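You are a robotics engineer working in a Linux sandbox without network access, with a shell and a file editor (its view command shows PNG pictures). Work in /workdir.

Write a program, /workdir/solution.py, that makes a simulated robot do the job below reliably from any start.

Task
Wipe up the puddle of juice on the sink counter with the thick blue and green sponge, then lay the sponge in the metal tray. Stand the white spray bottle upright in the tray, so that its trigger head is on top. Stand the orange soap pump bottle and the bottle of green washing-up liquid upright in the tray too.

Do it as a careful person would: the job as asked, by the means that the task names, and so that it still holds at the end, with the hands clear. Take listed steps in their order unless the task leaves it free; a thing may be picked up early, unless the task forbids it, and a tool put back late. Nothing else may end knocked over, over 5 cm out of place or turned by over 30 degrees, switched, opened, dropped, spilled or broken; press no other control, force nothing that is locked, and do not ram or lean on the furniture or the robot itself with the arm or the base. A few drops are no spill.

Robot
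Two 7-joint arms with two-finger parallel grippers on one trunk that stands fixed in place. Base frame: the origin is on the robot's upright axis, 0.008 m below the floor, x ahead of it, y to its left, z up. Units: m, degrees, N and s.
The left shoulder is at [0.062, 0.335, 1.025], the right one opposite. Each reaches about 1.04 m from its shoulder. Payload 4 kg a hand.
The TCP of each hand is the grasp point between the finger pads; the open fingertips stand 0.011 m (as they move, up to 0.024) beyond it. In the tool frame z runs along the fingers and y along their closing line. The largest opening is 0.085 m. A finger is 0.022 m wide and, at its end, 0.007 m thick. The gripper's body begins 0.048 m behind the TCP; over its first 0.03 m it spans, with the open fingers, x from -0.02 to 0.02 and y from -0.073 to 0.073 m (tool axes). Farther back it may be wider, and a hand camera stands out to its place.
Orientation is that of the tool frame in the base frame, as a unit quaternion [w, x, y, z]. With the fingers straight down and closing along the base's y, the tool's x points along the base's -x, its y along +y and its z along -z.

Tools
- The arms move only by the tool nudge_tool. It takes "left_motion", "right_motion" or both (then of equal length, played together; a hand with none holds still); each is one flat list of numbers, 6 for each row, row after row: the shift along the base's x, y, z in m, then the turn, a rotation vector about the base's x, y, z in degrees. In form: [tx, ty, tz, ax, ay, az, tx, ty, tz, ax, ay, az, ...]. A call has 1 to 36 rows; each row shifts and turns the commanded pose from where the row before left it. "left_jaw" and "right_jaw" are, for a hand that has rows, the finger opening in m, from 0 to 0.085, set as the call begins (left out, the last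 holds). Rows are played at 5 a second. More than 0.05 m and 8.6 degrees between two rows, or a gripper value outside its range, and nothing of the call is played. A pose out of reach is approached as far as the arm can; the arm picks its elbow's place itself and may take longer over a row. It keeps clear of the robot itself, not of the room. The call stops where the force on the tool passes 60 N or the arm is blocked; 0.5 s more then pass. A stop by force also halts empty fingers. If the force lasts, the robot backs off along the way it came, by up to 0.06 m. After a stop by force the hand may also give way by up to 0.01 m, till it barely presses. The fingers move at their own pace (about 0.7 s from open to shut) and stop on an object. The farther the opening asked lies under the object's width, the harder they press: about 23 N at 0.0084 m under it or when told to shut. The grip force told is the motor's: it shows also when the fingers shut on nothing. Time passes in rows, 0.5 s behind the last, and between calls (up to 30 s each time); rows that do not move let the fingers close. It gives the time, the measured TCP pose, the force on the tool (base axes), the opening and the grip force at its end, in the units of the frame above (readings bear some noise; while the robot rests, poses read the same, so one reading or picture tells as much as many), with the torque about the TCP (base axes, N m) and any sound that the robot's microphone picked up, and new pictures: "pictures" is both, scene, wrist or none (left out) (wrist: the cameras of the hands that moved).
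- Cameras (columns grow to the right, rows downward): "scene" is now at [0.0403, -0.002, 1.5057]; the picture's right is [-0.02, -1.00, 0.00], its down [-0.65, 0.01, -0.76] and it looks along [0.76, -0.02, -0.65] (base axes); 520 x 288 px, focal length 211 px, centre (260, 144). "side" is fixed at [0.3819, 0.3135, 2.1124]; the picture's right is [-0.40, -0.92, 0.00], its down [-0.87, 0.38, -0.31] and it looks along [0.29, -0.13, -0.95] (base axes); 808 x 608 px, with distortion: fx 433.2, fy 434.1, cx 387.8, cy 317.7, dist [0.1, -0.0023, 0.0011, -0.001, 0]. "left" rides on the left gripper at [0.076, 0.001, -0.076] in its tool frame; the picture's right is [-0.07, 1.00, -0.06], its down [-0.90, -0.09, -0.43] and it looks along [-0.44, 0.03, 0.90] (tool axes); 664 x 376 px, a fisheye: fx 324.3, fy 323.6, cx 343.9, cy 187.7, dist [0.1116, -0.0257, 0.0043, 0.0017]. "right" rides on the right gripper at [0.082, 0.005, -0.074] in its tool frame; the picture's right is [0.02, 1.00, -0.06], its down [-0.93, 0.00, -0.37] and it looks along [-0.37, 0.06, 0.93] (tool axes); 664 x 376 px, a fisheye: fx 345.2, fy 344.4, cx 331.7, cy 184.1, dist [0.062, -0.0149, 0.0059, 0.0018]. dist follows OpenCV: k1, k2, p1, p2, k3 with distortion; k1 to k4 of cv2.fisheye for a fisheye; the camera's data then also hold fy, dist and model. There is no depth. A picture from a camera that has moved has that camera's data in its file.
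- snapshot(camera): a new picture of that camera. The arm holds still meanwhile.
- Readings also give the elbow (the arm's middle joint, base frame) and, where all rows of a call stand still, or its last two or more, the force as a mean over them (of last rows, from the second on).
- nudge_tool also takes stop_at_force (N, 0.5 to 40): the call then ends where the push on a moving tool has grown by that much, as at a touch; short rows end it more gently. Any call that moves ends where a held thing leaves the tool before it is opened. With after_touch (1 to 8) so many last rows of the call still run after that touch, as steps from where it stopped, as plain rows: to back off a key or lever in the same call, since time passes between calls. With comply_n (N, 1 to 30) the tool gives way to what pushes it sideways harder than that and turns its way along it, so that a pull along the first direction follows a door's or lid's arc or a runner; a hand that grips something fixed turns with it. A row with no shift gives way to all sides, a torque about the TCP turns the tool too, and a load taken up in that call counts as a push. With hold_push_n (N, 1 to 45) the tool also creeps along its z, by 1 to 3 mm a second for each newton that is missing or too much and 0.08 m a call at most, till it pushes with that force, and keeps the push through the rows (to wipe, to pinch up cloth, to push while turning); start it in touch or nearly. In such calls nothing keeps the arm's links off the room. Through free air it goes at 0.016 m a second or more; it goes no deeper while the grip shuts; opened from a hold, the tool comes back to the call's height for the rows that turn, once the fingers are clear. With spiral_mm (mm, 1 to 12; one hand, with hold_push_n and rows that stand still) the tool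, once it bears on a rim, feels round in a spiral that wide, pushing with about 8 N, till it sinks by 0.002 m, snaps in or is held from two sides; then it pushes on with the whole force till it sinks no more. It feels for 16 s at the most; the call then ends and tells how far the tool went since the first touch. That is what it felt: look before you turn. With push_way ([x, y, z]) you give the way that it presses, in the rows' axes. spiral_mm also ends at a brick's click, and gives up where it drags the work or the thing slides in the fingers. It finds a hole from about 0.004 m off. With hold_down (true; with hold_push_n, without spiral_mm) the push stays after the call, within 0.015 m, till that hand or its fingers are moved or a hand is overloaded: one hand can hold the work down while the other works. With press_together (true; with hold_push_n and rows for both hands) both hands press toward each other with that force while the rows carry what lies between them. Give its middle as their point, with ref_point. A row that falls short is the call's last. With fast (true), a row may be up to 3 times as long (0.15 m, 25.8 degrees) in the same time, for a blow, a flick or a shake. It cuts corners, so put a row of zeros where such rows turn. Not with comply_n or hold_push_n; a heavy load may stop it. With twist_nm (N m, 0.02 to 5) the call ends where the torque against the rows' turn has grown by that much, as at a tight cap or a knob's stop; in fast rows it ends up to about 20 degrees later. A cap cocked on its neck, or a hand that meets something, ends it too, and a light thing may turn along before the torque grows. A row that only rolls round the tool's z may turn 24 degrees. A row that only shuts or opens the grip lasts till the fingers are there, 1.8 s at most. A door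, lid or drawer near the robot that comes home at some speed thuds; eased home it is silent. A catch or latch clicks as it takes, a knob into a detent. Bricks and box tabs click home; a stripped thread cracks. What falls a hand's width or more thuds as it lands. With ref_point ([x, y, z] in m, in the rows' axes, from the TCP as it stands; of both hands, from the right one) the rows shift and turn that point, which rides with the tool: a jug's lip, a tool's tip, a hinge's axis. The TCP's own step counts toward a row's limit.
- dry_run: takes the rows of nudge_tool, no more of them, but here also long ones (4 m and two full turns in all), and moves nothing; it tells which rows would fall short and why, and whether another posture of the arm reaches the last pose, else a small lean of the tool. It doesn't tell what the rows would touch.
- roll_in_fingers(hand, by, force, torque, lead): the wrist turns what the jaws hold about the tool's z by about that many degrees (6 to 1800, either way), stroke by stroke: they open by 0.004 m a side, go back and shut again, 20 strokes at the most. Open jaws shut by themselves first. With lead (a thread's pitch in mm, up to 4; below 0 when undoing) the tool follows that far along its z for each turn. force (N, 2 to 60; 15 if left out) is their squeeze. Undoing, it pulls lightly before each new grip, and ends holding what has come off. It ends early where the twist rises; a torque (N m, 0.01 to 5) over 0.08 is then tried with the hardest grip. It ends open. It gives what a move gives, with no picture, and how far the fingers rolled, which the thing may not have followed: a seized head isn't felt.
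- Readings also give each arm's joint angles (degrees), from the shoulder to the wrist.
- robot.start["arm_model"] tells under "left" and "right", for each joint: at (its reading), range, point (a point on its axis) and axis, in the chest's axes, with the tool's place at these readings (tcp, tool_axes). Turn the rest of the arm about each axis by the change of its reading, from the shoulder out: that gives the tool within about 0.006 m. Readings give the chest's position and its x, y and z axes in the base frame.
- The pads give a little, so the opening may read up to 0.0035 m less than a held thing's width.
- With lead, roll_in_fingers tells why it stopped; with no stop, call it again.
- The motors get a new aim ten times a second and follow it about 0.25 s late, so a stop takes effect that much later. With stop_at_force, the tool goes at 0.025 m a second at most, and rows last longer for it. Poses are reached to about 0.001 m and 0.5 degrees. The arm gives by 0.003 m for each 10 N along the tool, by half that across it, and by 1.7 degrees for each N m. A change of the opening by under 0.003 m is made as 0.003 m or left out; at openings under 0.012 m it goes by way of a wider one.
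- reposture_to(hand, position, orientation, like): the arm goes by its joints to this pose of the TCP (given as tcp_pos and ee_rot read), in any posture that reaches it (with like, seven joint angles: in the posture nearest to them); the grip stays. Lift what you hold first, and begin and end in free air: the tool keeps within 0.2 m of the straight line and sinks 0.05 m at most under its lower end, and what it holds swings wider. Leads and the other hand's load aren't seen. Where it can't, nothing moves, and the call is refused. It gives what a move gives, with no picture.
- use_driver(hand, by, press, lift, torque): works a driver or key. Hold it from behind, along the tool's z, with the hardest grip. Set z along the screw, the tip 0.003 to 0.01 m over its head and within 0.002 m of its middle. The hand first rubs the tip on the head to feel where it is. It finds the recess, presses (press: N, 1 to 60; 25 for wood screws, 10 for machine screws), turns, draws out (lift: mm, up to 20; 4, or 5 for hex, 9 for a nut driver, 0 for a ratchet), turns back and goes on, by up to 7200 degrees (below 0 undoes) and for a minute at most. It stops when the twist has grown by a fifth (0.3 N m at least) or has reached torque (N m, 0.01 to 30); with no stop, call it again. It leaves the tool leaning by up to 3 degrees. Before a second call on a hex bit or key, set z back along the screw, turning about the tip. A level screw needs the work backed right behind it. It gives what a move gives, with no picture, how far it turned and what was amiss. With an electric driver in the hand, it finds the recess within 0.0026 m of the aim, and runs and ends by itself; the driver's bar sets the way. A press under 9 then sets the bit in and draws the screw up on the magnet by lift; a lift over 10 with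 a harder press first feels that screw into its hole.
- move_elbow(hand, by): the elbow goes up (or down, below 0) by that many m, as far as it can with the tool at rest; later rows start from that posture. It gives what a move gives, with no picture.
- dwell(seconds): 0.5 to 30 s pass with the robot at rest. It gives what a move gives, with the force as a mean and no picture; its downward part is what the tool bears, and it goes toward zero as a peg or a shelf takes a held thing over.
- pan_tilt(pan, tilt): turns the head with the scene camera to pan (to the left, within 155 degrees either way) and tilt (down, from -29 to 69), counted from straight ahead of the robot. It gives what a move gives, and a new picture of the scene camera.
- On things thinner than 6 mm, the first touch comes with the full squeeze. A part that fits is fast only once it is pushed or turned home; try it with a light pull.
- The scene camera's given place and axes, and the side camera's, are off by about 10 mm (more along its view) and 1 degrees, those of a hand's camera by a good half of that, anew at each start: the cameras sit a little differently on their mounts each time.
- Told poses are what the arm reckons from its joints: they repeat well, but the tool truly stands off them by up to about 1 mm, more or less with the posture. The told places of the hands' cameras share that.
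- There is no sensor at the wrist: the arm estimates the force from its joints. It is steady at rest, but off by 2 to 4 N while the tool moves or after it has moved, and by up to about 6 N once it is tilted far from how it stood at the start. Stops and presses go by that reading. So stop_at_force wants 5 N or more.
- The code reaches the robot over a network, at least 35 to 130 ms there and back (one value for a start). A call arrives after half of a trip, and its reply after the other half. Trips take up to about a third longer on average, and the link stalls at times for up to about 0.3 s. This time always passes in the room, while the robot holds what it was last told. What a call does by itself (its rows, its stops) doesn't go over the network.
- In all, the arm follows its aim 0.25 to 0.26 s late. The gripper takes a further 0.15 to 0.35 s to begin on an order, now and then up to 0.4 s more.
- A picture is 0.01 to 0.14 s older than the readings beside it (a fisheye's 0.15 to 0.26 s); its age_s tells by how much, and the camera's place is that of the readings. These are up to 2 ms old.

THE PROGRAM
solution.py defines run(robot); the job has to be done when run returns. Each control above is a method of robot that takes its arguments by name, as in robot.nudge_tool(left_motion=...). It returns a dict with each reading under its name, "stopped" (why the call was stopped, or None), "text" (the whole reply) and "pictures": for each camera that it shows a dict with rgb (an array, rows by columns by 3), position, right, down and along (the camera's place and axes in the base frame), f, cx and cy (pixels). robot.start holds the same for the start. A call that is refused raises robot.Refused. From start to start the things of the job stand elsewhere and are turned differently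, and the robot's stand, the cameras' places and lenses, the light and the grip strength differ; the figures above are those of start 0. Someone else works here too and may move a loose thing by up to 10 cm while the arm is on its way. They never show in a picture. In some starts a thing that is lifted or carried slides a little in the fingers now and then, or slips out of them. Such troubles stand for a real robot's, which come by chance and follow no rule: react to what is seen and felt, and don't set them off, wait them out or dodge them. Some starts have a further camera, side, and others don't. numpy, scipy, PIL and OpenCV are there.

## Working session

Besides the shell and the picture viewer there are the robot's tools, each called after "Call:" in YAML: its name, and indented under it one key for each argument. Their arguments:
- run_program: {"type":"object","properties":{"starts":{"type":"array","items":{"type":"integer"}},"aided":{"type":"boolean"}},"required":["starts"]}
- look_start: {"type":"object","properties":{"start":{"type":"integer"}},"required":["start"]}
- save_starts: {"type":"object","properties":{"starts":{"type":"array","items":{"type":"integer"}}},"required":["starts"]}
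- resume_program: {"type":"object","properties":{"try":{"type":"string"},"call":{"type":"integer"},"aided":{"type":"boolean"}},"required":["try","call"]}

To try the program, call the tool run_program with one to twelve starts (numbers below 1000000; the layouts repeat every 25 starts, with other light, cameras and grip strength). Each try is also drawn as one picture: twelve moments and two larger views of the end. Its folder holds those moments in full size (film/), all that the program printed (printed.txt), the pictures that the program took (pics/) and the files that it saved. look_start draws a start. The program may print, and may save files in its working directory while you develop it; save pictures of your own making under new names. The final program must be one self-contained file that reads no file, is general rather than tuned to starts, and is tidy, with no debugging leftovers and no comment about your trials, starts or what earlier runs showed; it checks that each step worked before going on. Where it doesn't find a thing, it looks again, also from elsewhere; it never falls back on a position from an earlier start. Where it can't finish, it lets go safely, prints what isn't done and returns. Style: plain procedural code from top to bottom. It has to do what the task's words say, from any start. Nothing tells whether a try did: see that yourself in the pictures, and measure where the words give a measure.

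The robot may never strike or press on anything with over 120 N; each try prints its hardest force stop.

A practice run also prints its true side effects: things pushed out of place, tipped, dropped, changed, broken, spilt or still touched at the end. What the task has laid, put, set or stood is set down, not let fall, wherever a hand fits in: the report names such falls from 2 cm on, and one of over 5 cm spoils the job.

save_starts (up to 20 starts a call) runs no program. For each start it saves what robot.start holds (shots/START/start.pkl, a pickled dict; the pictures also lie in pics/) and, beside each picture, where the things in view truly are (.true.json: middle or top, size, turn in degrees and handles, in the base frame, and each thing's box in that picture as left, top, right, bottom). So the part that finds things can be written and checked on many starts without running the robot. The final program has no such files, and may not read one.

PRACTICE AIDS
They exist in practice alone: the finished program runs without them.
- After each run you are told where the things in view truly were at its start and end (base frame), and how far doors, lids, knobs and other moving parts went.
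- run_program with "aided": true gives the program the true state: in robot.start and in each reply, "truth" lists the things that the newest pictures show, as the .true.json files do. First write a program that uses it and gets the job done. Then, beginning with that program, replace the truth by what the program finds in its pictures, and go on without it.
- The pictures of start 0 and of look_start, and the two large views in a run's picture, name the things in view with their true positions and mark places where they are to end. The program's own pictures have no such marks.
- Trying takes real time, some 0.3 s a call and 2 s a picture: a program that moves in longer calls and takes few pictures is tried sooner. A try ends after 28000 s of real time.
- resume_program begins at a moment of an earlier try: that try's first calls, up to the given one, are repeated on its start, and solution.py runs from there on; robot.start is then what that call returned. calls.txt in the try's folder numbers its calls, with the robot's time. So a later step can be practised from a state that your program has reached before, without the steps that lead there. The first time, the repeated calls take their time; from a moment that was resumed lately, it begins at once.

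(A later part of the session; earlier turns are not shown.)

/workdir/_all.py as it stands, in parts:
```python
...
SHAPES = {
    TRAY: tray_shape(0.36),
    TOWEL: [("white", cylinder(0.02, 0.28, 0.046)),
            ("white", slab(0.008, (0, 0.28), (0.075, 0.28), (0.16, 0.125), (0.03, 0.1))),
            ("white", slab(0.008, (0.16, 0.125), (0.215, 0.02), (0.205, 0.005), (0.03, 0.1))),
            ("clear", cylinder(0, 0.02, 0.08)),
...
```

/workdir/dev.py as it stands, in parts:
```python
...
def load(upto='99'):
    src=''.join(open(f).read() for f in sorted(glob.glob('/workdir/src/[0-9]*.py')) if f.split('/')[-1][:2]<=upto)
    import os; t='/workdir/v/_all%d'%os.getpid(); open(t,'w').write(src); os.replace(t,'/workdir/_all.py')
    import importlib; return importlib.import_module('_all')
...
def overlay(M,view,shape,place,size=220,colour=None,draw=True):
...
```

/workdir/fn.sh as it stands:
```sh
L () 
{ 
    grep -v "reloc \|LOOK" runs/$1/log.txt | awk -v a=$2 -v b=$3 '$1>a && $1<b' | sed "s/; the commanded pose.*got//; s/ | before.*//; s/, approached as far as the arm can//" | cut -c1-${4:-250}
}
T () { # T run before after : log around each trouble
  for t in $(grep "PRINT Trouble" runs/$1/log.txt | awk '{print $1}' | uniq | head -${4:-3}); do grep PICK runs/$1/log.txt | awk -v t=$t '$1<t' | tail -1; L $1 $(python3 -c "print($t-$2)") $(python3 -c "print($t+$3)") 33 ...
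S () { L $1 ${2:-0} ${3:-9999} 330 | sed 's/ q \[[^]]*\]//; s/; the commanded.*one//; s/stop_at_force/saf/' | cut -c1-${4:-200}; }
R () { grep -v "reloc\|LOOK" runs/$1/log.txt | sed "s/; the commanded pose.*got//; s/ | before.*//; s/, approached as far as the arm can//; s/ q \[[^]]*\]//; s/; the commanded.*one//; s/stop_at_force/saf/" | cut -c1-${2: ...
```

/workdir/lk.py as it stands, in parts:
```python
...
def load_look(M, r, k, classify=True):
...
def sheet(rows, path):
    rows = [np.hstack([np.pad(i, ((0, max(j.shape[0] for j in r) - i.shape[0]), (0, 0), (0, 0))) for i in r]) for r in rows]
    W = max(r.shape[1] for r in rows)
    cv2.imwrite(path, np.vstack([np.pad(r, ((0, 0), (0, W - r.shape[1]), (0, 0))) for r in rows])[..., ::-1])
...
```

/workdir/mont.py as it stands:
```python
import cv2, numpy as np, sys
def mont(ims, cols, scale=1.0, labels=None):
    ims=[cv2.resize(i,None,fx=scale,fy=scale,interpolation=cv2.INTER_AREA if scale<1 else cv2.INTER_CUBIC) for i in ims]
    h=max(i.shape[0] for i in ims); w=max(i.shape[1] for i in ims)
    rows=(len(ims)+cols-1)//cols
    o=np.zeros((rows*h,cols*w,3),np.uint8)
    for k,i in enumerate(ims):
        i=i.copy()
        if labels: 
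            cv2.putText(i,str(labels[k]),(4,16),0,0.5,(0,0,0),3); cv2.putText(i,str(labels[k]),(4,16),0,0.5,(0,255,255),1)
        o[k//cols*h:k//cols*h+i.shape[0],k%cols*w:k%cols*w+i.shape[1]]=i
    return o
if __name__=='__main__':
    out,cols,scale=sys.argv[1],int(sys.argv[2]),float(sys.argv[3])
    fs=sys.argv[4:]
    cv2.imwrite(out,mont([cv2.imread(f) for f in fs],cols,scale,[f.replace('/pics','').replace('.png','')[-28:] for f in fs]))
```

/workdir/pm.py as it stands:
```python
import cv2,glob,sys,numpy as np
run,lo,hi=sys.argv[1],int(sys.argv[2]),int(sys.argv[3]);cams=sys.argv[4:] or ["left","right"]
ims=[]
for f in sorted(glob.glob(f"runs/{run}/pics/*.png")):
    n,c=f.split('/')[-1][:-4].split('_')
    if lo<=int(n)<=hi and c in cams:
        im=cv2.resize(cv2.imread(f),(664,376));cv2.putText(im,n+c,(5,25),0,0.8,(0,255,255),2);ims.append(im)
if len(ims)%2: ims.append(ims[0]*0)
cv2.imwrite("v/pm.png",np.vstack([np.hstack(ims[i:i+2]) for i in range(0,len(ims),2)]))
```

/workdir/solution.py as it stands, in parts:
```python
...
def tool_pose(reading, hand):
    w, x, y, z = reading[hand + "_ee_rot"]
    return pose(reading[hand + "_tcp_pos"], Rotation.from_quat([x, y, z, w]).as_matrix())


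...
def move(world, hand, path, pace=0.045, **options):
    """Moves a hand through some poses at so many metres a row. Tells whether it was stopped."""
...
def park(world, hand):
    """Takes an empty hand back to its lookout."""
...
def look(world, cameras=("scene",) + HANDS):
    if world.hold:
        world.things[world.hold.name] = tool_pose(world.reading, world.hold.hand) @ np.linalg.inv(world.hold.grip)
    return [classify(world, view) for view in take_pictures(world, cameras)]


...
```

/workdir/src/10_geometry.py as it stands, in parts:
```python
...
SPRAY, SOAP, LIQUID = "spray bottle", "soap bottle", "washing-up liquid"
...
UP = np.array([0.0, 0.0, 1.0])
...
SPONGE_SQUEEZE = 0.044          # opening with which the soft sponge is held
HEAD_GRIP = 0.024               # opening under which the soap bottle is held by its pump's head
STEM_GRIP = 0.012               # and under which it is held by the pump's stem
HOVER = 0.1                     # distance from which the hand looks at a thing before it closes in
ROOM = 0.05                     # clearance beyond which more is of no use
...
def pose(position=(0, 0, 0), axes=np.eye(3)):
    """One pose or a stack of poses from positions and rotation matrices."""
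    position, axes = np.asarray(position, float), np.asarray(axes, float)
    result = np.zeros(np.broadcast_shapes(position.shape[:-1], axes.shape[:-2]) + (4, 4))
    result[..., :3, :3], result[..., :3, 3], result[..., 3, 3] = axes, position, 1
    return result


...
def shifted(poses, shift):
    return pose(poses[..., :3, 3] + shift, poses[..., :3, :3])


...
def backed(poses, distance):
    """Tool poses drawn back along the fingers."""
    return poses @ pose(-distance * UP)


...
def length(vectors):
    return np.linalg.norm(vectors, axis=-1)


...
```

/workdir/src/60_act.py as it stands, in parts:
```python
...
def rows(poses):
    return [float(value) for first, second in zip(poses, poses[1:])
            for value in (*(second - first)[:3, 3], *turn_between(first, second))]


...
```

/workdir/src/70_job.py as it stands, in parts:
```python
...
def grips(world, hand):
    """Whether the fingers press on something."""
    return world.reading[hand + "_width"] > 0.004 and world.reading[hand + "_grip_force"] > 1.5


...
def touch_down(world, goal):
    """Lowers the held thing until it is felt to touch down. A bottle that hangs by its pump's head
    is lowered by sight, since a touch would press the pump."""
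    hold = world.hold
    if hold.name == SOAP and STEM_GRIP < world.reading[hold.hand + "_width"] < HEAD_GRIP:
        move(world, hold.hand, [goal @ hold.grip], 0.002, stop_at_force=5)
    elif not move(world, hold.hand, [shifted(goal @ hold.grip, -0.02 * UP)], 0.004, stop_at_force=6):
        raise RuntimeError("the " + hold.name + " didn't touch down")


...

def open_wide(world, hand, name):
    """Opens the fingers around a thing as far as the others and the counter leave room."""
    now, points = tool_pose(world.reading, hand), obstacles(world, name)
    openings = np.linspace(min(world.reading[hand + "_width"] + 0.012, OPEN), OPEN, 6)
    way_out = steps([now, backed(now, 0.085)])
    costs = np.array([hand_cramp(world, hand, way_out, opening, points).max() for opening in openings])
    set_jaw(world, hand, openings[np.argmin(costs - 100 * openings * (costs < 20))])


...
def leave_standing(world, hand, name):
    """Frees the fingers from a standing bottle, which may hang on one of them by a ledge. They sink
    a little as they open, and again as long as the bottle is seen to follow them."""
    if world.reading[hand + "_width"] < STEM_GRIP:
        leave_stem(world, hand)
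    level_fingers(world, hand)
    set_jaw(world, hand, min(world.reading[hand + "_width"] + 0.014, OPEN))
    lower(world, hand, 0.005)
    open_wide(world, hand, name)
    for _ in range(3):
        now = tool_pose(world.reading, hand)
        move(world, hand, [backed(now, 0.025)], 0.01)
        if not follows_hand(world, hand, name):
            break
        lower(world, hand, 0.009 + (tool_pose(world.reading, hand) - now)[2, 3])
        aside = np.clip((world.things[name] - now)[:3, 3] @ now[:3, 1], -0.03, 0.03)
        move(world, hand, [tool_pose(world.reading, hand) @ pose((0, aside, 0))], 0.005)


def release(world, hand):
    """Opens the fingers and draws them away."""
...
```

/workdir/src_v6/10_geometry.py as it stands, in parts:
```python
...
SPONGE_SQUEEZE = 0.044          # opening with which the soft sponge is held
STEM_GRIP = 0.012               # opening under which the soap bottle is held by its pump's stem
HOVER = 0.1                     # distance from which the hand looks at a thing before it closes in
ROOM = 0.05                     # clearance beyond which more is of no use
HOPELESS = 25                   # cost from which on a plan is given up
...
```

Call:
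resume_program:
  try: "030_start2"
  call: 139
  aided: true

```text
start 2: the program ran to its end; ended at 277 s after 60 calls; force stops 0; side effects: hand soap tipped; hand soap on the floor; hand soap was dropped, not set down; picture: runs/050_start2/film.png
truly, at the start (base frame, m): sponge middle [0.577, 0.483, 0.942]; baking tray middle [0.667, 0.1, 0.937], turned 178.0 degrees; spray bottle middle [0.508, -0.326, 1.06], turned -62.0 degrees; hand soap bottle middle [0.923, -0.185, 0.994], turned -112.0 degrees; washing-up liquid bottle middle [0.963, 0.101, 1.027], turned -149.0 degrees; spray bottle trigger middle [0.491, -0.293, 1.151], turned to -0.0 degrees (shut 0.0, open 20.0)
truly, at the end (base frame, m): sponge middle [0.564, 0.148, 0.945]; baking tray middle [0.667, 0.1, 0.937], turned 178.0 degrees; spray bottle middle [0.56, 0.026, 1.064], turned -14.0 degrees; hand soap bottle middle [0.498, -0.499, 0.027], turned -139.0 degrees; washing-up liquid bottle middle [0.963, 0.101, 1.027], turned -149.0 degrees
truly, parts that move: spray bottle trigger turns from 0 (shut) to 20 (open) degrees: -0 at the start, -0 to -0 on the way, -0 at the end; hand soap pump slides from 0 (shut) to 12 (open) mm: -0 at the start, -0 to -0 on the way, -0 at the end; hanging paper towel turns from 0 (shut) to 50 (open) degrees: -0 at the start, -0 to -0 on the way, -0 at the end
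Not done: the soap bottle isn't in the tray as asked; the washing-up liquid isn't in the tray as asked.
```

Call:
resume_program:
  try: "032_start80"
  call: 146
  aided: true

```text
start 80: the program ran to its end; ended at 237 s after 25 calls; force stops 0; side effects: none; picture: runs/051_start80/film.png
truly, at the start (base frame, m): sponge middle [0.627, 0.445, 0.929]; baking tray middle [0.691, -0.042, 0.926], turned -152.0 degrees; spray bottle middle [0.73, -0.549, 1.047], turned 166.0 degrees; hand soap bottle middle [0.986, 0.096, 0.981], turned 170.0 degrees; washing-up liquid bottle middle [0.814, 0.367, 1.014], turned -92.0 degrees
truly, at the end (base frame, m): sponge middle [0.549, -0.039, 0.934]; baking tray middle [0.691, -0.042, 0.926], turned -152.0 degrees; spray bottle middle [0.61, -0.166, 1.052], turned 161.0 degrees; hand soap bottle middle [0.991, 0.1, 0.981], turned 171.0 degrees; washing-up liquid bottle middle [0.814, 0.367, 1.014], turned -92.0 degrees
truly, parts that move: hand soap pump slides from 0 (shut) to 12 (open) mm: -0 at the start, -0 to -0 on the way, -0 at the end; spray bottle trigger turns from 0 (shut) to 20 (open) degrees: -0 at the start, -0 to -0 on the way, -0 at the end; hanging paper towel turns from 0 (shut) to 50 (open) degrees: -0 at the start, -0 to -0 on the way, -0 at the end
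Not done: the soap bottle isn't in the tray as asked; the washing-up liquid isn't in the tray as asked.
```

Call:
resume_program:
  try: "033_start100"
  call: 186
  aided: true

```text
start 100: the program ran to its end; ended at 315 s after 24 calls; force stops 0; side effects: none; picture: runs/052_start100/film.png
truly, at the start (base frame, m): sponge middle [0.519, 0.515, 0.944]; baking tray middle [0.66, -0.072, 0.94], turned -138.0 degrees; spray bottle middle [0.71, -0.466, 1.062], turned -96.0 degrees; hand soap bottle middle [0.942, 0.123, 0.997], turned 60.0 degrees; washing-up liquid bottle middle [0.966, 0.368, 1.029], turned -132.0 degrees
truly, at the end (base frame, m): sponge middle [0.551, -0.101, 0.949]; baking tray middle [0.66, -0.072, 0.94], turned -138.0 degrees; spray bottle middle [0.768, -0.033, 1.066], turned -79.0 degrees; hand soap bottle middle [0.941, 0.111, 0.997], turned 87.0 degrees; washing-up liquid bottle middle [0.966, 0.368, 1.029], turned -132.0 degrees
truly, parts that move: spray bottle trigger turns from 0 (shut) to 20 (open) degrees: -0 at the start, -0 to -0 on the way, -0 at the end; hand soap pump slides from 0 (shut) to 12 (open) mm: -0 at the start, -0 to -0 on the way, -0 at the end; hanging paper towel turns from 0 (shut) to 50 (open) degrees: -0 at the start, -0 to -0 on the way, -0 at the end
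Not done: the soap bottle isn't in the tray as asked; the washing-up liquid isn't in the tray as asked.
```

Call:
resume_program:
  try: "033_start107"
  call: 125
  aided: true

```text
start 107: the program ran to its end; ended at 240 s after 32 calls; force stops 0; side effects: none; picture: runs/053_start107/film.png
truly, at the start (base frame, m): sponge middle [0.524, 0.368, 0.929]; baking tray middle [0.647, -0.087, 0.925], turned 55.0 degrees; spray bottle middle [0.675, -0.419, 1.047], turned -69.0 degrees; hand soap bottle middle [0.985, -0.147, 0.981], turned 88.0 degrees; washing-up liquid bottle middle [0.952, 0.301, 1.014], turned 158.0 degrees; spray bottle trigger middle [0.662, -0.385, 1.137], turned to -0.0 degrees (shut 0.0, open 20.0)
truly, at the end (base frame, m): sponge middle [0.543, -0.139, 0.933]; baking tray middle [0.647, -0.087, 0.925], turned 55.0 degrees; spray bottle middle [0.647, -0.216, 1.051], turned 55.0 degrees; hand soap bottle middle [0.903, -0.126, 0.981], turned 93.0 degrees; washing-up liquid bottle middle [0.952, 0.301, 1.014], turned 158.0 degrees
truly, parts that move: spray bottle trigger turns from 0 (shut) to 20 (open) degrees: -0 at the start, -0 to -0 on the way, -0 at the end; hanging paper towel turns from 0 (shut) to 50 (open) degrees: -0 at the start, -0 to -0 on the way, -0 at the end; hand soap pump slides from 0 (shut) to 12 (open) mm: -0 at the start, -0 to -0 on the way, -0 at the end
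Not done: the soap bottle isn't in the tray as asked; the washing-up liquid isn't in the tray as asked.
```

Call:
resume_program:
  try: "021_start61"
  call: 125
  aided: true

```text
start 61: the program ran to its end; ended at 213 s after 24 calls; force stops 0; side effects: none; picture: runs/054_start61/film.png
truly, at the start (base frame, m): sponge middle [0.763, -0.019, 0.932]; baking tray middle [0.514, -0.372, 0.929], turned -47.0 degrees; spray bottle middle [0.246, -0.663, 1.05], turned 154.0 degrees; hand soap bottle middle [0.641, -0.816, 0.984], turned -95.0 degrees; washing-up liquid bottle middle [0.845, -0.512, 1.017], turned -153.0 degrees; spray bottle trigger middle [0.279, -0.679, 1.141], turned to -0.0 degrees (shut 0.0, open 20.0); hand soap pump middle [0.637, -0.813, 1.08], slid to -0.0 (shut 0.0, open 0.012)
truly, at the end (base frame, m): sponge middle [0.47, -0.247, 0.937]; baking tray middle [0.514, -0.372, 0.929], turned -47.0 degrees; spray bottle middle [0.41, -0.375, 1.055], turned 161.0 degrees; hand soap bottle middle [0.626, -0.803, 0.985], turned -84.0 degrees; washing-up liquid bottle middle [0.845, -0.512, 1.017], turned -153.0 degrees
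truly, parts that move: spray bottle trigger turns from 0 (shut) to 20 (open) degrees: -0 at the start, -0 to -0 on the way, -0 at the end; hand soap pump slides from 0 (shut) to 12 (open) mm: -0 at the start, -0 to -0 on the way, -0 at the end; hanging paper towel turns from 0 (shut) to 50 (open) degrees: -0 at the start, -0 to -0 on the way, -0 at the end
Not done: the soap bottle isn't in the tray as asked; the washing-up liquid isn't in the tray as asked.
```

```bash
cd /workdir && cp solution_final_v6.py solution.py; . fn.sh; for r in runs/05[0-4]_*; do echo $r; R ${r#runs/} 190 | grep -v "repos\|END\|find" | tail -n +2 | head -9; done
```

```text
runs/050_start2
   0.0   INHAND soap b at [0.92, -0.185, 1.014] yaw -117 tilt 4 ERR [5, 2, -4] dyaw 4 truetilt 5 slid 24
 188.1 #7 nudge r 3  [0.9057, -0.1908, 1.103] F [0.1, 0.0, -3.3] w 0.0229 33.9    T:soap [0.909, -0.187, 1.019] y-121.0 t1
 191.1 #8 nudge r 12 {'saf': 5} [0.9062, -0.1915, 1.0803] F [-1.8, 0.7, -2.4] w 0.0229 33.8    T:soap [0.91, -0.187, 0.996] y-122.0 t0
 191.1   INHAND soap b at [0.915, -0.186, 0.992] yaw -120 tilt 0 ERR [4, 1, -4] dyaw 2 truetilt 0 slid 0
 192.8 #12 nudge r 1 {'right_jaw': 0.0369} [0.9063, -0.1913, 1.0806] F [-1.8, 0.8, -1.6] w 0.0369 0.0    T:soap [0.904, -0.177, 0.995] y-122.0 t3
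 193.9 #13 nudge r 3 {'saf': 8} [0.9065, -0.1903, 1.0801] F [-1.6, 1.0, 2.7] w 0.0369 0.1   
 194.9 #14 nudge r 2  [0.9063, -0.191, 1.0803] F [-1.6, 1.3, 0.5] w 0.0369 0.4   
 196.5 #15 nudge r 1 {'right_jaw': 0.085} [0.9064, -0.1915, 1.0801] F [-1.6, 0.8, -1.3] w 0.0853 0.0    T:soap [0.901, -0.174, 0.994] y-122.0 t0
 198.0 #16 nudge r 4  [0.8859, -0.2039, 1.0877] F [-1.0, 0.0, -2.0] w 0.0853 0.6    T:soap [0.881, -0.16, 0.995] y-110.0 t2
runs/051_start80
   0.0   INHAND soap b at [0.987, 0.095, 1.009] yaw 179 tilt 0 ERR [-2, -4, 6] dyaw 8 truetilt 2 slid 19
 213.6 #7 move_ l 0 {'by': 0.3} [0.9793, 0.0958, 1.0912] F [-0.1, 1.9, -6.2] w 0.0235 30.7  [('left hand out of reach', 'row 1')] 
 214.7 #8 nudge l 2  [0.9781, 0.0954, 1.0907] F [-0.1, 1.7, -6.8] w 0.0235 31.1   
 218.2 #9 nudge l 15 {'saf': 5} [0.9784, 0.0951, 1.0696] F [-0.1, 2.1, -1.2] w 0.0235 30.7 row 14 (left hand): FORCE   T:soap [0.989, 0.098, 0.982] y171.0 t2
 218.2   INHAND soap b at [0.988, 0.094, 0.985] yaw 177 tilt 1 ERR [-1, -4, 3] dyaw 6 truetilt 2 slid 4
 220.2 #13 nudge l 1 {'left_jaw': 0.0375} [0.9783, 0.095, 1.0695] F [-0.6, 2.0, -1.8] w 0.0376 0.1    T:soap [0.991, 0.1, 0.981] y171.0 t0
 221.4 #14 nudge l 3 {'saf': 8} [0.9781, 0.0948, 1.0647] F [-0.9, 2.4, -1.1] w 0.0376 0.2   
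 223.2 #15 nudge l 1 {'left_jaw': 0.085} [0.9781, 0.0948, 1.0647] F [-1.0, 2.4, -1.1] w 0.0853 0.1   
 224.7 #16 nudge l 4  [0.9536, 0.097, 1.0694] F [1.0, 2.4, -2.2] w 0.0853 0.1   
runs/052_start100
   0.0   INHAND soap b at [0.941, 0.112, 1.002] yaw 83 tilt 0 ERR [0, 2, 3] dyaw -4 truetilt 1 slid 37
 296.0 #7 nudge l 2  [0.9331, 0.109, 1.1065] F [-0.9, 1.0, -0.6] w 0.0232 23.5    T:soap [0.941, 0.109, 1.002] y87.0 t1
 297.8 #8 nudge l 6 {'saf': 5} [0.9325, 0.1098, 1.1021] F [-0.4, 0.9, 3.3] w 0.0232 24.1    T:soap [0.941, 0.11, 0.997] y87.0 t1
 297.8   INHAND soap b at [0.94, 0.113, 1.0] yaw 83 tilt 0 ERR [-1, 3, 3] dyaw -4 truetilt 1 slid -0
 300.7 #12 nudge l 1 {'left_jaw': 0.0372} [0.9325, 0.1099, 1.102] F [-0.5, 0.4, 0.6] w 0.0372 0.1   
 302.0 #13 nudge l 3 {'saf': 8} [0.9326, 0.1099, 1.0933] F [-3.4, 0.2, 0.1] w 0.0372 0.1   
 304.1 #14 nudge l 1 {'left_jaw': 0.085} [0.9327, 0.1099, 1.0933] F [-3.5, 0.2, 0.0] w 0.0848 0.0   
 305.6 #15 nudge l 4  [0.9115, 0.115, 1.1064] F [-2.0, 0.7, -0.4] w 0.0848 0.1   
 307.7 #19 nudge l 4  [0.8628, 0.1277, 1.1376] F [-1.7, -0.5, 1.5] w 0.0848 0.0   
runs/053_start107
   0.0   INHAND soap b at [0.986, -0.147, 0.98] yaw 95 tilt 0 ERR [3, -2, -7] dyaw 2 truetilt 1 slid 44
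 212.4 #7 nudge r 5  [0.978, -0.146, 1.1327] F [-0.7, 0.5, -1.3] w 0.0231 38.0    T:soap [0.983, -0.145, 1.032] y93.0 t1
 212.4   INHAND soap b at [0.987, -0.147, 1.026] yaw 95 tilt 0 ERR [4, -2, -6] dyaw 2 truetilt 1 slid 0
 216.1 #11 nudge r 10  [0.8893, -0.1236, 1.1338] F [-0.6, 0.3, -1.7] w 0.0231 37.5    T:soap [0.895, -0.122, 1.033] y93.0 t2
 216.1   INHAND soap b at [0.898, -0.124, 1.027] yaw 95 tilt 0 ERR [3, -2, -6] dyaw 2 truetilt 2 slid 0
 217.6 #15 nudge r 2  [0.8959, -0.1306, 1.1329] F [-0.3, 1.0, -3.3] w 0.0231 37.6    T:soap [0.901, -0.13, 1.032] y93.0 t1
 223.0 #16 nudge r 24 {'saf': 5} [0.8958, -0.1306, 1.0873] F [-0.1, -1.0, -1.8] w 0.0231 37.6    T:soap [0.902, -0.13, 0.987] y93.0 t1
 223.0   INHAND soap b at [0.906, -0.132, 0.98] yaw 95 tilt 0 ERR [4, -2, -7] dyaw 2 truetilt 1 slid 0
 224.7 #20 nudge r 1 {'right_jaw': 0.0371} [0.8957, -0.1307, 1.0883] F [-0.4, 0.0, 0.4] w 0.0367 0.0    T:soap [0.903, -0.126, 0.981] y93.0 t0
runs/054_start61
   0.0   INHAND soap b at [0.629, -0.81, 0.982] yaw -78 tilt 5 ERR [1, -3, -5] dyaw 6 truetilt 4 slid 50
 194.7 #7 nudge r 3  [0.6273, -0.7986, 1.1058] F [-1.1, -3.1, -1.1] w 0.0237 29.0    T:soap [0.626, -0.801, 0.998] y-84.0 t1
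 196.2 #8 nudge r 5 {'saf': 5} [0.6267, -0.8007, 1.0991] F [-1.0, -0.6, -2.5] w 0.0237 28.5    T:soap [0.625, -0.802, 0.992] y-84.0 t1
 196.2   INHAND soap b at [0.627, -0.805, 0.986] yaw -77 tilt 0 ERR [2, -3, -5] dyaw 7 truetilt 1 slid 0
 198.0 #12 nudge r 1 {'right_jaw': 0.0377} [0.6267, -0.8006, 1.0993] F [0.0, -2.3, 1.9] w 0.0379 0.1    T:soap [0.625, -0.802, 0.985] y-84.0 t1
 199.2 #13 nudge r 3 {'saf': 8} [0.6269, -0.8005, 1.0936] F [-1.1, -4.0, 0.3] w 0.0379 0.1   
 200.6 #14 nudge r 1 {'right_jaw': 0.085} [0.6269, -0.8005, 1.0936] F [-1.1, -4.0, 0.4] w 0.0853 0.0   
 202.0 #15 nudge r 4  [0.6022, -0.7932, 1.0986] F [0.4, -2.2, -0.1] w 0.0853 0.1   
 204.3 #19 nudge r 5  [0.5461, -0.7755, 1.1077] F [-0.8, -1.3, -0.8] w 0.0853 0.0   
```

```bash
cd /workdir; md5sum solution.py solution_final_v6.py; . fn.sh; R 050_start2 210 | head -40; echo; echo ORIGINAL; S 030_start2 183 200 210; grep LOOK runs/050_start2/log.txt | head
```

```text
370c8fb443f2cda890b4b1766287c97b  solution.py
370c8fb443f2cda890b4b1766287c97b  solution_final_v6.py
   0.0   INHAND soap b at [0.919, -0.186, 1.015] yaw -118 tilt 4 ERR [4, 1, -3] dyaw 3 truetilt 5 slid 23
   0.0   INHAND soap b at [0.92, -0.185, 1.014] yaw -117 tilt 4 ERR [5, 2, -4] dyaw 4 truetilt 5 slid 24
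 188.1 #7 nudge r 3  [0.9057, -0.1908, 1.103] F [0.1, 0.0, -3.3] w 0.0229 33.9    T:soap [0.909, -0.187, 1.019] y-121.0 t1
 191.1 #8 nudge r 12 {'saf': 5} [0.9062, -0.1915, 1.0803] F [-1.8, 0.7, -2.4] w 0.0229 33.8    T:soap [0.91, -0.187, 0.996] y-122.0 t0
 191.1   INHAND soap b at [0.915, -0.186, 0.992] yaw -120 tilt 0 ERR [4, 1, -4] dyaw 2 truetilt 0 slid 0
 192.8 #12 nudge r 1 {'right_jaw': 0.0369} [0.9063, -0.1913, 1.0806] F [-1.8, 0.8, -1.6] w 0.0369 0.0    T:soap [0.904, -0.177, 0.995] y-122.0 t3
 193.9 #13 nudge r 3 {'saf': 8} [0.9065, -0.1903, 1.0801] F [-1.6, 1.0, 2.7] w 0.0369 0.1   
 194.9 #14 nudge r 2  [0.9063, -0.191, 1.0803] F [-1.6, 1.3, 0.5] w 0.0369 0.4   
 196.5 #15 nudge r 1 {'right_jaw': 0.085} [0.9064, -0.1915, 1.0801] F [-1.6, 0.8, -1.3] w 0.0853 0.0    T:soap [0.901, -0.174, 0.994] y-122.0 t0
 198.0 #16 nudge r 4  [0.8859, -0.2039, 1.0877] F [-1.0, 0.0, -2.0] w 0.0853 0.6    T:soap [0.881, -0.16, 0.995] y-110.0 t2
 198.0   find  soap b at [0.884, -0.16, 0.993] yaw -112 tilt 0 ERR [3, 0, -2] dyaw -2 truetilt 2 q 0.62
 200.3 #20 nudge r 6 {'saf': 8} [0.8858, -0.2038, 1.0776] F [-0.2, 0.7, 3.9] w 0.0853 0.5    T:soap [0.878, -0.159, 0.994] y-110.0 t0
 201.2 #21 nudge r 2  [0.8856, -0.2037, 1.0779] F [-0.3, 0.4, 0.0] w 0.0853 0.2   
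 203.2 #22 nudge r 7  [0.8696, -0.1783, 1.0782] F [-2.7, 0.5, 0.9] w 0.0853 0.5    T:soap [0.87, -0.147, 0.997] y-110.0 t13
 204.6 #23 nudge r 4  [0.8496, -0.1919, 1.0819] F [-1.5, 0.9, -5.0] w 0.0853 0.1    T:soap [0.826, -0.148, 0.997] y-129.0 t9
 204.6   find  soap b at [0.84, -0.144, 0.993] yaw -134 tilt 0 ERR [12, 6, -4] dyaw -5 truetilt 8 q 0.42
 206.7 #27 nudge r 5 {'saf': 8} [0.8493, -0.1911, 1.0802] F [-1.7, 0.7, -1.3] w 0.0853 0.3 row 5 (right hand): FORCE   T:soap [0.828, -0.151, 0.996] y-128.0 t6
 208.6 #28 nudge r 7  [0.8334, -0.1662, 1.0791] F [-0.7, -2.3, -2.2] w 0.0853 0.0    T:soap [0.821, -0.142, 0.997] y-129.0 t9
 210.0 #29 nudge r 4  [0.8126, -0.1793, 1.0852] F [-0.7, 0.6, -5.1] w 0.0853 0.1    T:soap [0.79, -0.141, 1.001] y-133.0 t7
 210.0   find  soap b at [0.804, -0.133, 0.993] yaw -134 tilt 0 ERR [16, 7, -8] dyaw -1 truetilt 8 q 0.39
 212.2 #33 nudge r 5 {'saf': 8} [0.8125, -0.1777, 1.0797] F [-1.3, -0.3, -1.7] w 0.0853 0.1 row 5 (right hand): FORCE   T:soap [0.792, -0.142, 0.996] y-133.0 t6
 214.2 #34 nudge r 7  [0.7962, -0.1529, 1.0785] F [-1.5, -0.9, -2.7] w 0.0853 0.0    T:soap [0.785, -0.132, 0.997] y-134.0 t10
 215.5 #35 nudge r 4  [0.747, -0.1838, 1.0932] F [-0.6, 1.0, -4.2] w 0.0853 0.1    T:soap [0.722, -0.143, 1.009] y-137.0 t9
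 220.0 #36 nudge r 12  [0.5567, -0.3489, 1.427] F [-2.1, 0.2, -2.1] w 0.0853 0.1    T:soap [0.529, -0.312, 1.349] y-166.0 t29
 223.5 #37 repos r 0  [0.373, -0.5089, 1.4443] F [-0.7, 1.3, -3.4] w 0.0853 0.1    T:soap [0.352, -0.476, 1.362] y-153.0 t19
 223.5   find  soap b at [0.522, -0.242, 0.993] yaw -60 tilt 0 ERR [170, 234, -369] dyaw -87 truetilt 19 q 0.08
 223.5   find {'upset': True} soap b at [0.555, -0.179, 0.957] yaw -164 tilt 90 ERR [203, 297, -405] dyaw -11 truetilt 19 q 0.14
 223.5   find  soap b at [0.876, -1.212, 0.993] yaw 120 tilt 0 ERR [524, -736, -369] dyaw -87 truetilt 19 q 0.13
 223.5   find {'upset': True} soap b at [0.2, 0.335, 0.957] yaw -62 tilt 90 ERR [-152, 811, -405] dyaw -89 truetilt 19 q 0.17
 230.4 #41 repos l 0  [0.5307, 0.1606, 1.4455] F [0.1, 1.7, 1.2] w 0.0853 0.0   
 234.3 #42 repos r 0  [0.553, -0.2414, 1.4445] F [-1.8, 0.1, -2.7] w 0.0853 0.0    T:soap [0.527, -0.207, 1.365] y-158.0 t27
 238.4 #45 repos l 0  [0.3983, 0.4547, 1.4447] F [0.1, -0.3, 1.1] w 0.0853 0.1   
 242.4 #46 repos r 0  [0.3724, -0.5092, 1.4448] F [-0.7, 0.6, -0.8] w 0.0853 0.0  [('heard', 'thud, thud')]  T:soap [0.435, -0.476, 0.039] y-111.0 t88
 242.4   find  soap b at [0.552, 0.027, 0.997] yaw -168 tilt 0 ERR [117, 503, 958] dyaw -57 truetilt 88 q -0.00
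 242.4   find {'upset': True} soap b at [0.503, -0.13, 0.993] yaw -80 tilt 0 ERR [68, 346, 954] dyaw 31 truetilt 88 q 0.16
 242.4   find  soap b at [0.387, 0.491, 0.993] yaw 20 tilt 0 ERR [-48, 967, 954] dyaw -49 truetilt 88 q 0.21
 242.4   find {'upset': True} soap b at [0.387, 0.491, 0.993] yaw 20 tilt 0 ERR [-48, 967, 954] dyaw -49 truetilt 88 q 0.21
 242.4 #47 reposture_to REFUSED it found no way there; nothing moved
 249.4 #48 nudge l 6  [0.5253, 0.501, 1.4446] F [-0.5, 1.6, 0.1] w 0.0853 0.0  [('left hand out of reach', 'row 4 (row 4: joint 4, 6 at its end (1 is at the shoulder); short by 0.04 m and 3.0 degrees)')]  T:soa
 249.4 #49 reposture_to REFUSED it found no way there; nothing moved

ORIGINAL
 184.2 #135 move_ r 0 {'by': 0.3} [0.9178, -0.1902, 1.0575] F [-1.5, 0.3, -1.7] w 0.0255 33.7  [('right hand out of reach', 'row 1')] 
 185.8 #136 nudge r 5  [0.918, -0.1905, 1.1022] F [-1.2, -0.3, -4.7] w 0.0229 33.7    T:soap [0.915, -0.187, 1.018] y-121.0 t5
 185.8   INHAND soap b at [0.922, -0.187, 1.013] yaw -91 tilt 2 ERR [7, 0, -5] dyaw 30 truetilt 5 slid 26
 185.8 PRINT Trouble: the soap bottle has slid in the fingers
 185.8   INHAND soap b at [0.922, -0.187, 1.012] yaw -82 tilt 2 ERR [7, 0, -6] dyaw 39 truetilt 5 slid 0
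 187.7 #143 nudge r 2  [0.9118, -0.1926, 1.1026] F [-1.0, 0.7, -4.1] w 0.0229 33.8    T:soap [0.912, -0.188, 1.018] y-121.0 t3
 189.9 #144 nudge r 11 {'saf': 6} [0.9125, -0.1929, 1.08] F [-2.6, 0.3, -0.3] w 0.0229 34.0 row 8 (right hand): FORCE   T:soap [0.913, -0.188, 0.995] y-121.0 t3
 189.9   INHAND soap b at [0.92, -0.188, 0.99] yaw -83 tilt 1 ERR [7, 0, -5] dyaw 38 truetilt 3 slid 1
 191.5 #148 nudge r 1 {'right_jaw': 0.0369} [0.9124, -0.193, 1.0792] F [-2.4, 0.2, -1.3] w 0.0369 0.0    T:soap [0.911, -0.186, 0.995] y-121.0 t2
 192.8 #149 nudge r 3 {'saf': 8} [0.9123, -0.1924, 1.0754] F [-0.9, 1.0, -0.3] w 0.0369 0.0    T:soap [0.909, -0.188, 0.994] y-122.0 t0
 194.4 #150 nudge r 1 {'right_jaw': 0.085} [0.9123, -0.1924, 1.0753] F [-1.0, 1.0, -0.2] w 0.0853 0.0   
 195.7 #151 nudge r 4  [0.892, -0.2057, 1.0821] F [-1.3, 0.7, -1.2] w 0.0853 0.0   
 195.7   find  soap b at [0.911, -0.188, 0.993] yaw -120 tilt 0 ERR [2, 0, -1] dyaw 2 truetilt 0 q 0.65
 197.8 #155 nudge r 5  [0.8448, -0.2377, 1.1005] F [0.4, 0.2, -2.4] w 0.0853 0.0   
   0.0 LOOK 1 
   0.0 LOOK 2 
 191.1 LOOK 3 
 198.0 LOOK 4 
 204.6 LOOK 5 
 210.0 LOOK 6 
 223.5 LOOK 7 
```

```bash
cd /workdir && ls runs/050_start2/pics | grep png | tr '\n' ' '; python3 pm.py 050_start2 0 40 right
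```

```text
162_right.png 163_scene.png 164_left.png 165_right.png 166_scene.png 167_left.png 168_right.png 171_scene.png 172_left.png 173_right.png 179_scene.png 180_left.png 181_right.png 186_scene.png 187_left.png 188_right.png 192_scene.png 193_left.png 194_right.png 201_scene.png 202_left.png 203_right.png 206_left.png 207_right.png 216_left.png 217_right.png 223_left.png 224_right.png Traceback (most recent call last):
  File "/workdir/pm.py", line 9, in <module>
    cv2.imwrite("v/pm.png",np.vstack([np.hstack(ims[i:i+2]) for i in range(0,len(ims),2)]))
                           ~~~~~~~~~^^^^^^^^^^^^^^^^^^^^^^^^^^^^^^^^^^^^^^^^^^^^^^^^^^^^^^
    return _nx.concatenate(arrs, 0, dtype=dtype, casting=casting)
           ~~~~~~~~~~~~~~~^^^^^^^^^^^^^^^^^^^^^^^^^^^^^^^^^^^^^^^
ValueError: need at least one array to concatenate
```

View /workdir/v/pm.png

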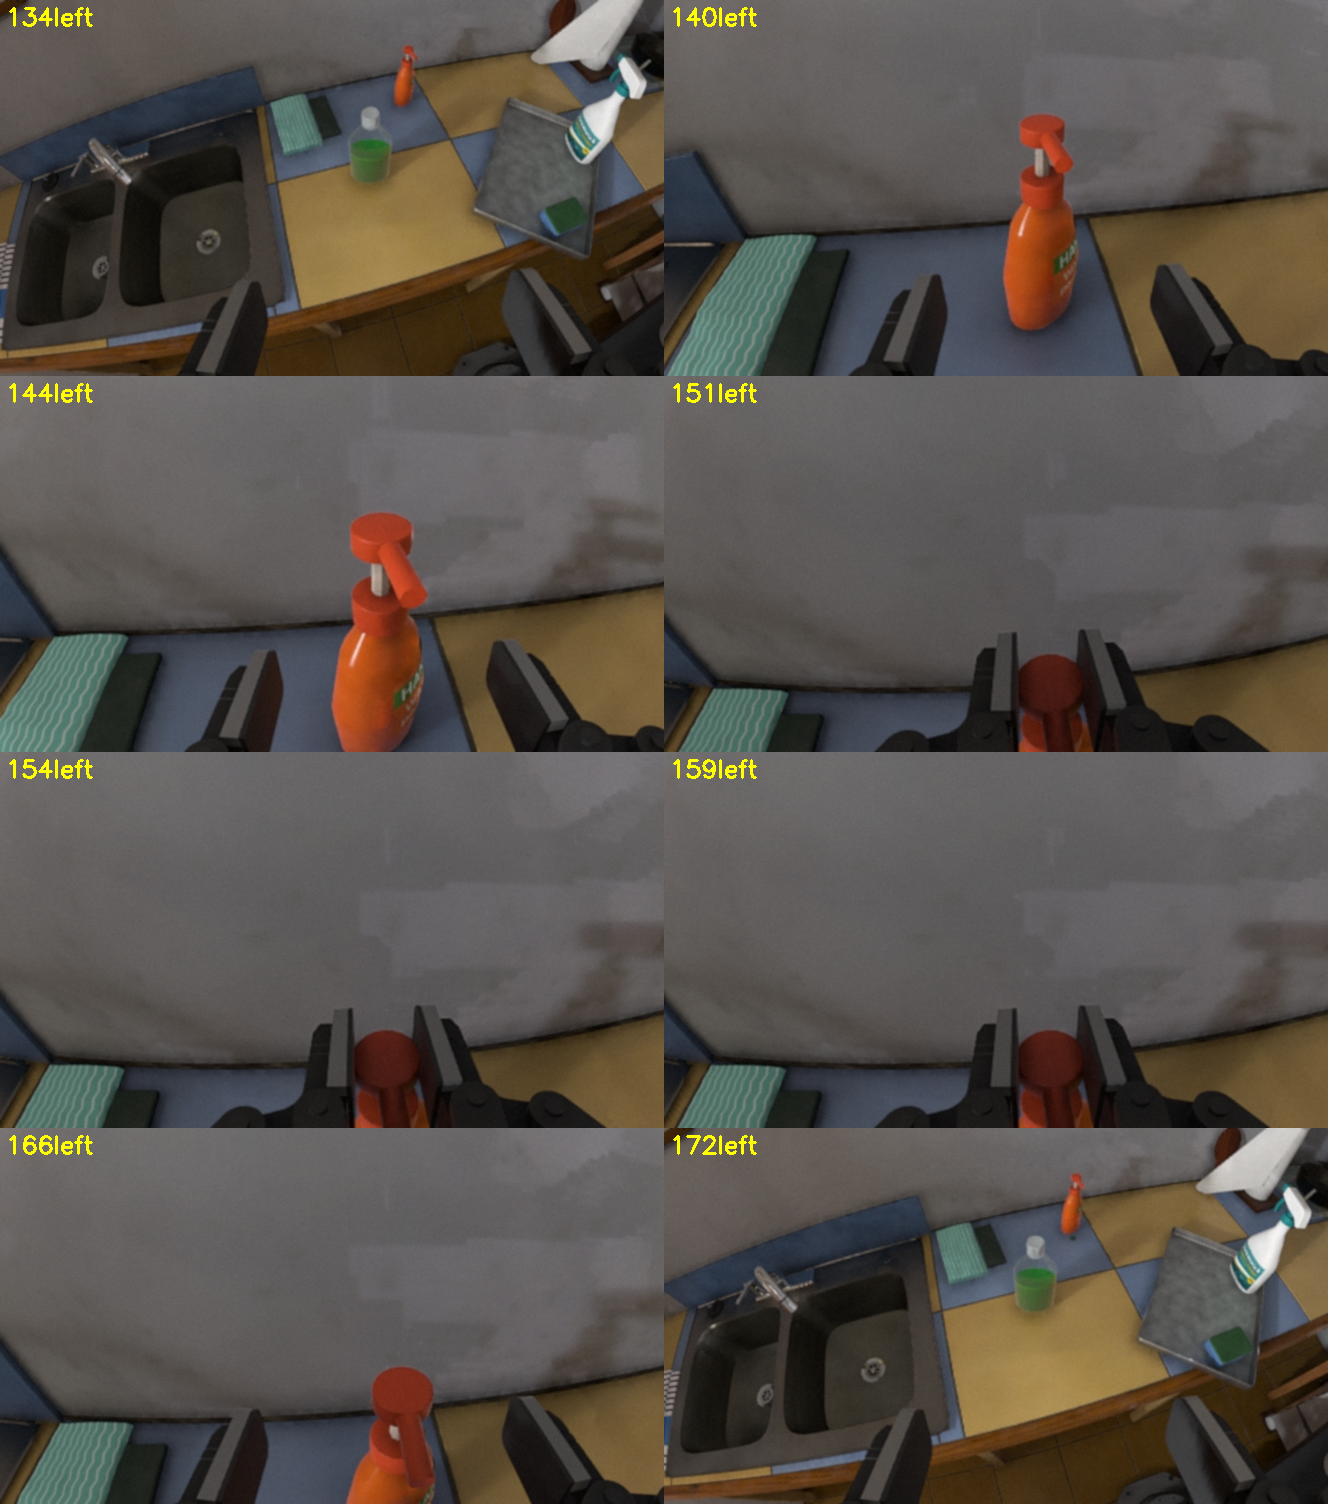

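```bash
cd /workdir && cat > t65.py <<'E'
import dev, lk, numpy as np, cv2, sys
M=dev.load(); rows=[]
for k in sys.argv[2:]:
    w,vs,t=lk.load_look(M,sys.argv[1],k,classify=False)
    place=M.pose(np.array(t[M.SOAP]['centre'])-[0,0,0.069])
    own=min(vs,key=lambda v:M.length((v.pose-place)[:3,3]))
    rows.append([own.rgb]+[dev.overlay(M,v,M.SHAPES[M.SOAP],place,size=376,draw=False)[...,::-1] for v in vs if v is not own])
lk.sheet(rows,'v/lk.png')
E
python3 t65.py 50:2 3 4 5 6
```

```text
(no output)
```

View /workdir/v/lk.png

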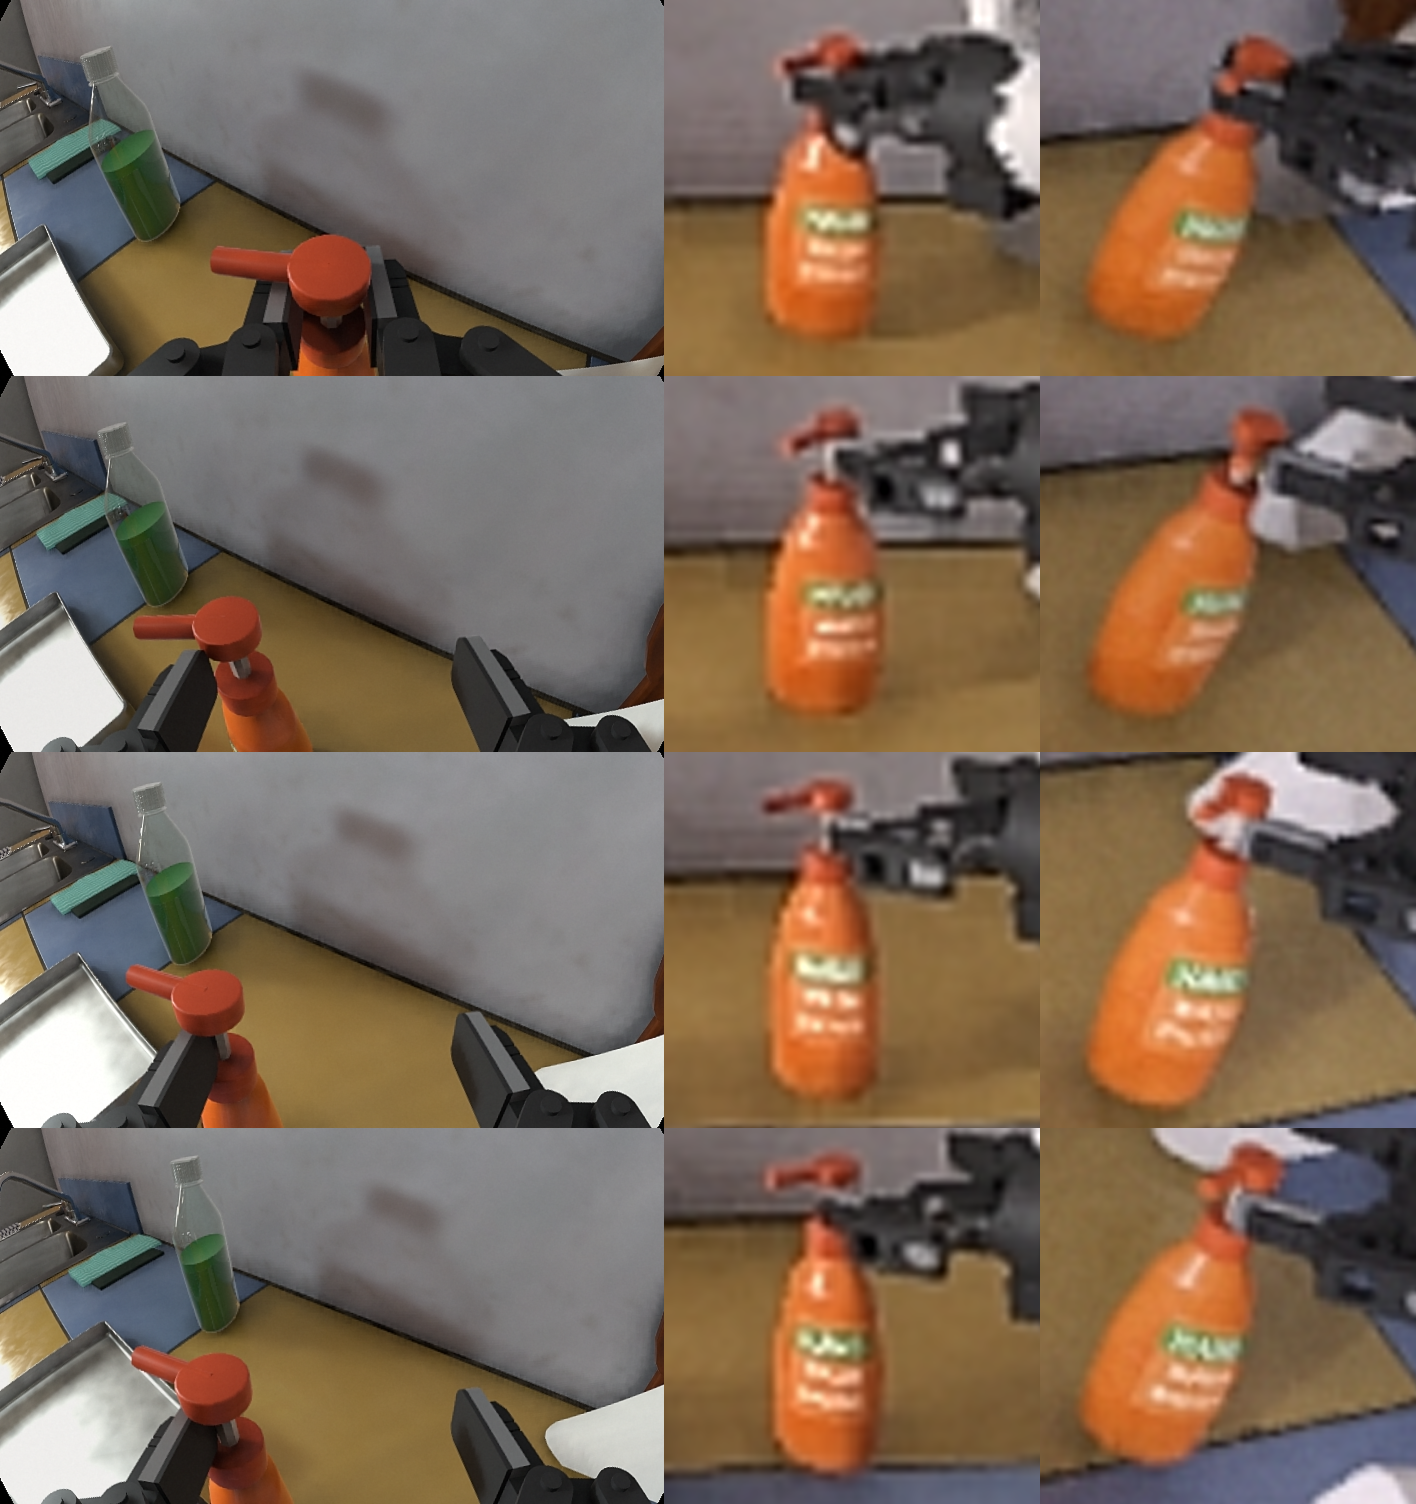

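```bash
cd /workdir && sed -n '138,160p' runs/050_start2/calls.txt | tr '\n' ';' && python3 - <<'E'
def sub(path, pairs):
    s = open(path).read()
    for a, b in pairs:
        assert s.count(a) == 1, (path, a, s.count(a))
        s = s.replace(a, b)
    open(path, 'w').write(s)
sub('src/10_geometry.py', [("HEAD_GRIP = 0.024               # opening under which the soap bottle is held by its pump's head\nSTEM_GRIP = 0.012               # and under which it is held by the pump's stem\n",
 "STEM_GRIP = 0.012               # opening under which the soap bottle is held by its pump's stem\nCOLLAR, PUMP = 0.135, 0.167     # heights on the soap bottle between which that stem lies\n")])
sub('src/70_job.py', [('''    if hold.name == SOAP and STEM_GRIP < world.reading[hold.hand + "_width"] < HEAD_GRIP:
''', '''    if hold.name == SOAP and hold.grip[2, 3] > PUMP:
'''), ('''    open_wide(world, hand, name)
    for _ in range(3):
''', '''    open_wide(world, hand, name)
    height = (tool_pose(world.reading, hand) - world.things[name])[2, 3]
    if name == SOAP and COLLAR < height < PUMP:
        lower(world, hand, height - COLLAR)
    for _ in range(3):
'''), ('''        move(world, hand, [tool_pose(world.reading, hand) @ pose((0, aside, 0))], 0.005)
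''', '''        free = shifted(tool_pose(world.reading, hand), 0.002 * UP)
        move(world, hand, [free, free @ pose((0, aside, 0))], 0.005)
'''), ("    a little as they open, and again", "    as they open, and again")])
E
cat > hook_tail.py <<'E'


# ---- practice harness: the release of 050_start2, from before the opening or from the wide opening on
def survey(world):
    global set_jaw, lower, PUMP
    d = _pk.load(open('/workdir/runs/050_start2/look03.pkl', 'rb'))
    vars(world).update({k: v for k, v in d['world'].items() if k != 'reading'})
    hand, name = world.hold.hand, world.hold.name
    if grips(world, hand):
        release(world, hand)
    else:
        world.hold, sj, lo, PUMP = None, set_jaw, lower, 0
        def set_jaw(*a): globals()['set_jaw'] = sj
        def lower(*a): globals()['lower'] = lo
        leave_standing(world, hand, name)
        move(world, hand, [backed(tool_pose(world.reading, hand), 0.06)], 0.02)
    park(world, hand)
    look(world)
def work(world): pass
E
bash build.sh && cat hook_tail.py >> solution.py
```

```text
138 185.9 s snapshot;139 186.0 s snapshot;140 186.0 s snapshot;141 186.1 s snapshot;142 186.2 s snapshot;143 186.5 s snapshot;144 186.6 s snapshot;145 186.7 s snapshot;146 188.1 s nudge_tool;147 191.1 s nudge_tool;148 191.1 s snapshot;149 191.2 s snapshot;150 191.2 s snapshot;151 192.8 s nudge_tool;152 193.9 s nudge_tool;153 194.9 s nudge_tool;154 196.5 s nudge_tool;155 198.0 s nudge_tool;156 198.0 s snapshot;157 198.1 s snapshot;158 198.1 s snapshot;159 200.3 s nudge_tool;160 201.2 s nudge_tool;1698 solution.py
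```

Call:
resume_program:
  try: "050_start2"
  call: 150
  aided: true

```text
start 2: the program ran to its end; ended at 226 s after 32 calls; force stops 0; side effects: hand soap is still touched; hand soap pump is still touched; picture: runs/055_start2/film.png
truly, at the start (base frame, m): sponge middle [0.577, 0.483, 0.942]; baking tray middle [0.667, 0.1, 0.937], turned 178.0 degrees; spray bottle middle [0.508, -0.326, 1.06], turned -62.0 degrees; hand soap bottle middle [0.923, -0.185, 0.994], turned -112.0 degrees; washing-up liquid bottle middle [0.963, 0.101, 1.027], turned -149.0 degrees; spray bottle trigger middle [0.491, -0.293, 1.151], turned to -0.0 degrees (shut 0.0, open 20.0)
truly, at the end (base frame, m): sponge middle [0.564, 0.148, 0.945]; baking tray middle [0.667, 0.1, 0.937], turned 178.0 degrees; spray bottle middle [0.56, 0.026, 1.064], turned -14.0 degrees; hand soap bottle middle [0.335, -0.474, 1.368], turned -144.0 degrees; washing-up liquid bottle middle [0.963, 0.101, 1.027], turned -149.0 degrees; hand soap pump middle [0.366, -0.472, 1.459], slid to -0.0 (shut 0.0, open 0.012)
truly, parts that move: spray bottle trigger turns from 0 (shut) to 20 (open) degrees: -0 at the start, -0 to -0 on the way, -0 at the end; hand soap pump slides from 0 (shut) to 12 (open) mm: -0 at the start, -0 to -0 on the way, -0 at the end; hanging paper towel turns from 0 (shut) to 50 (open) degrees: -0 at the start, -0 to -0 on the way, -0 at the end
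Not done: the soap bottle isn't in the tray as asked; the washing-up liquid isn't in the tray as asked.
```

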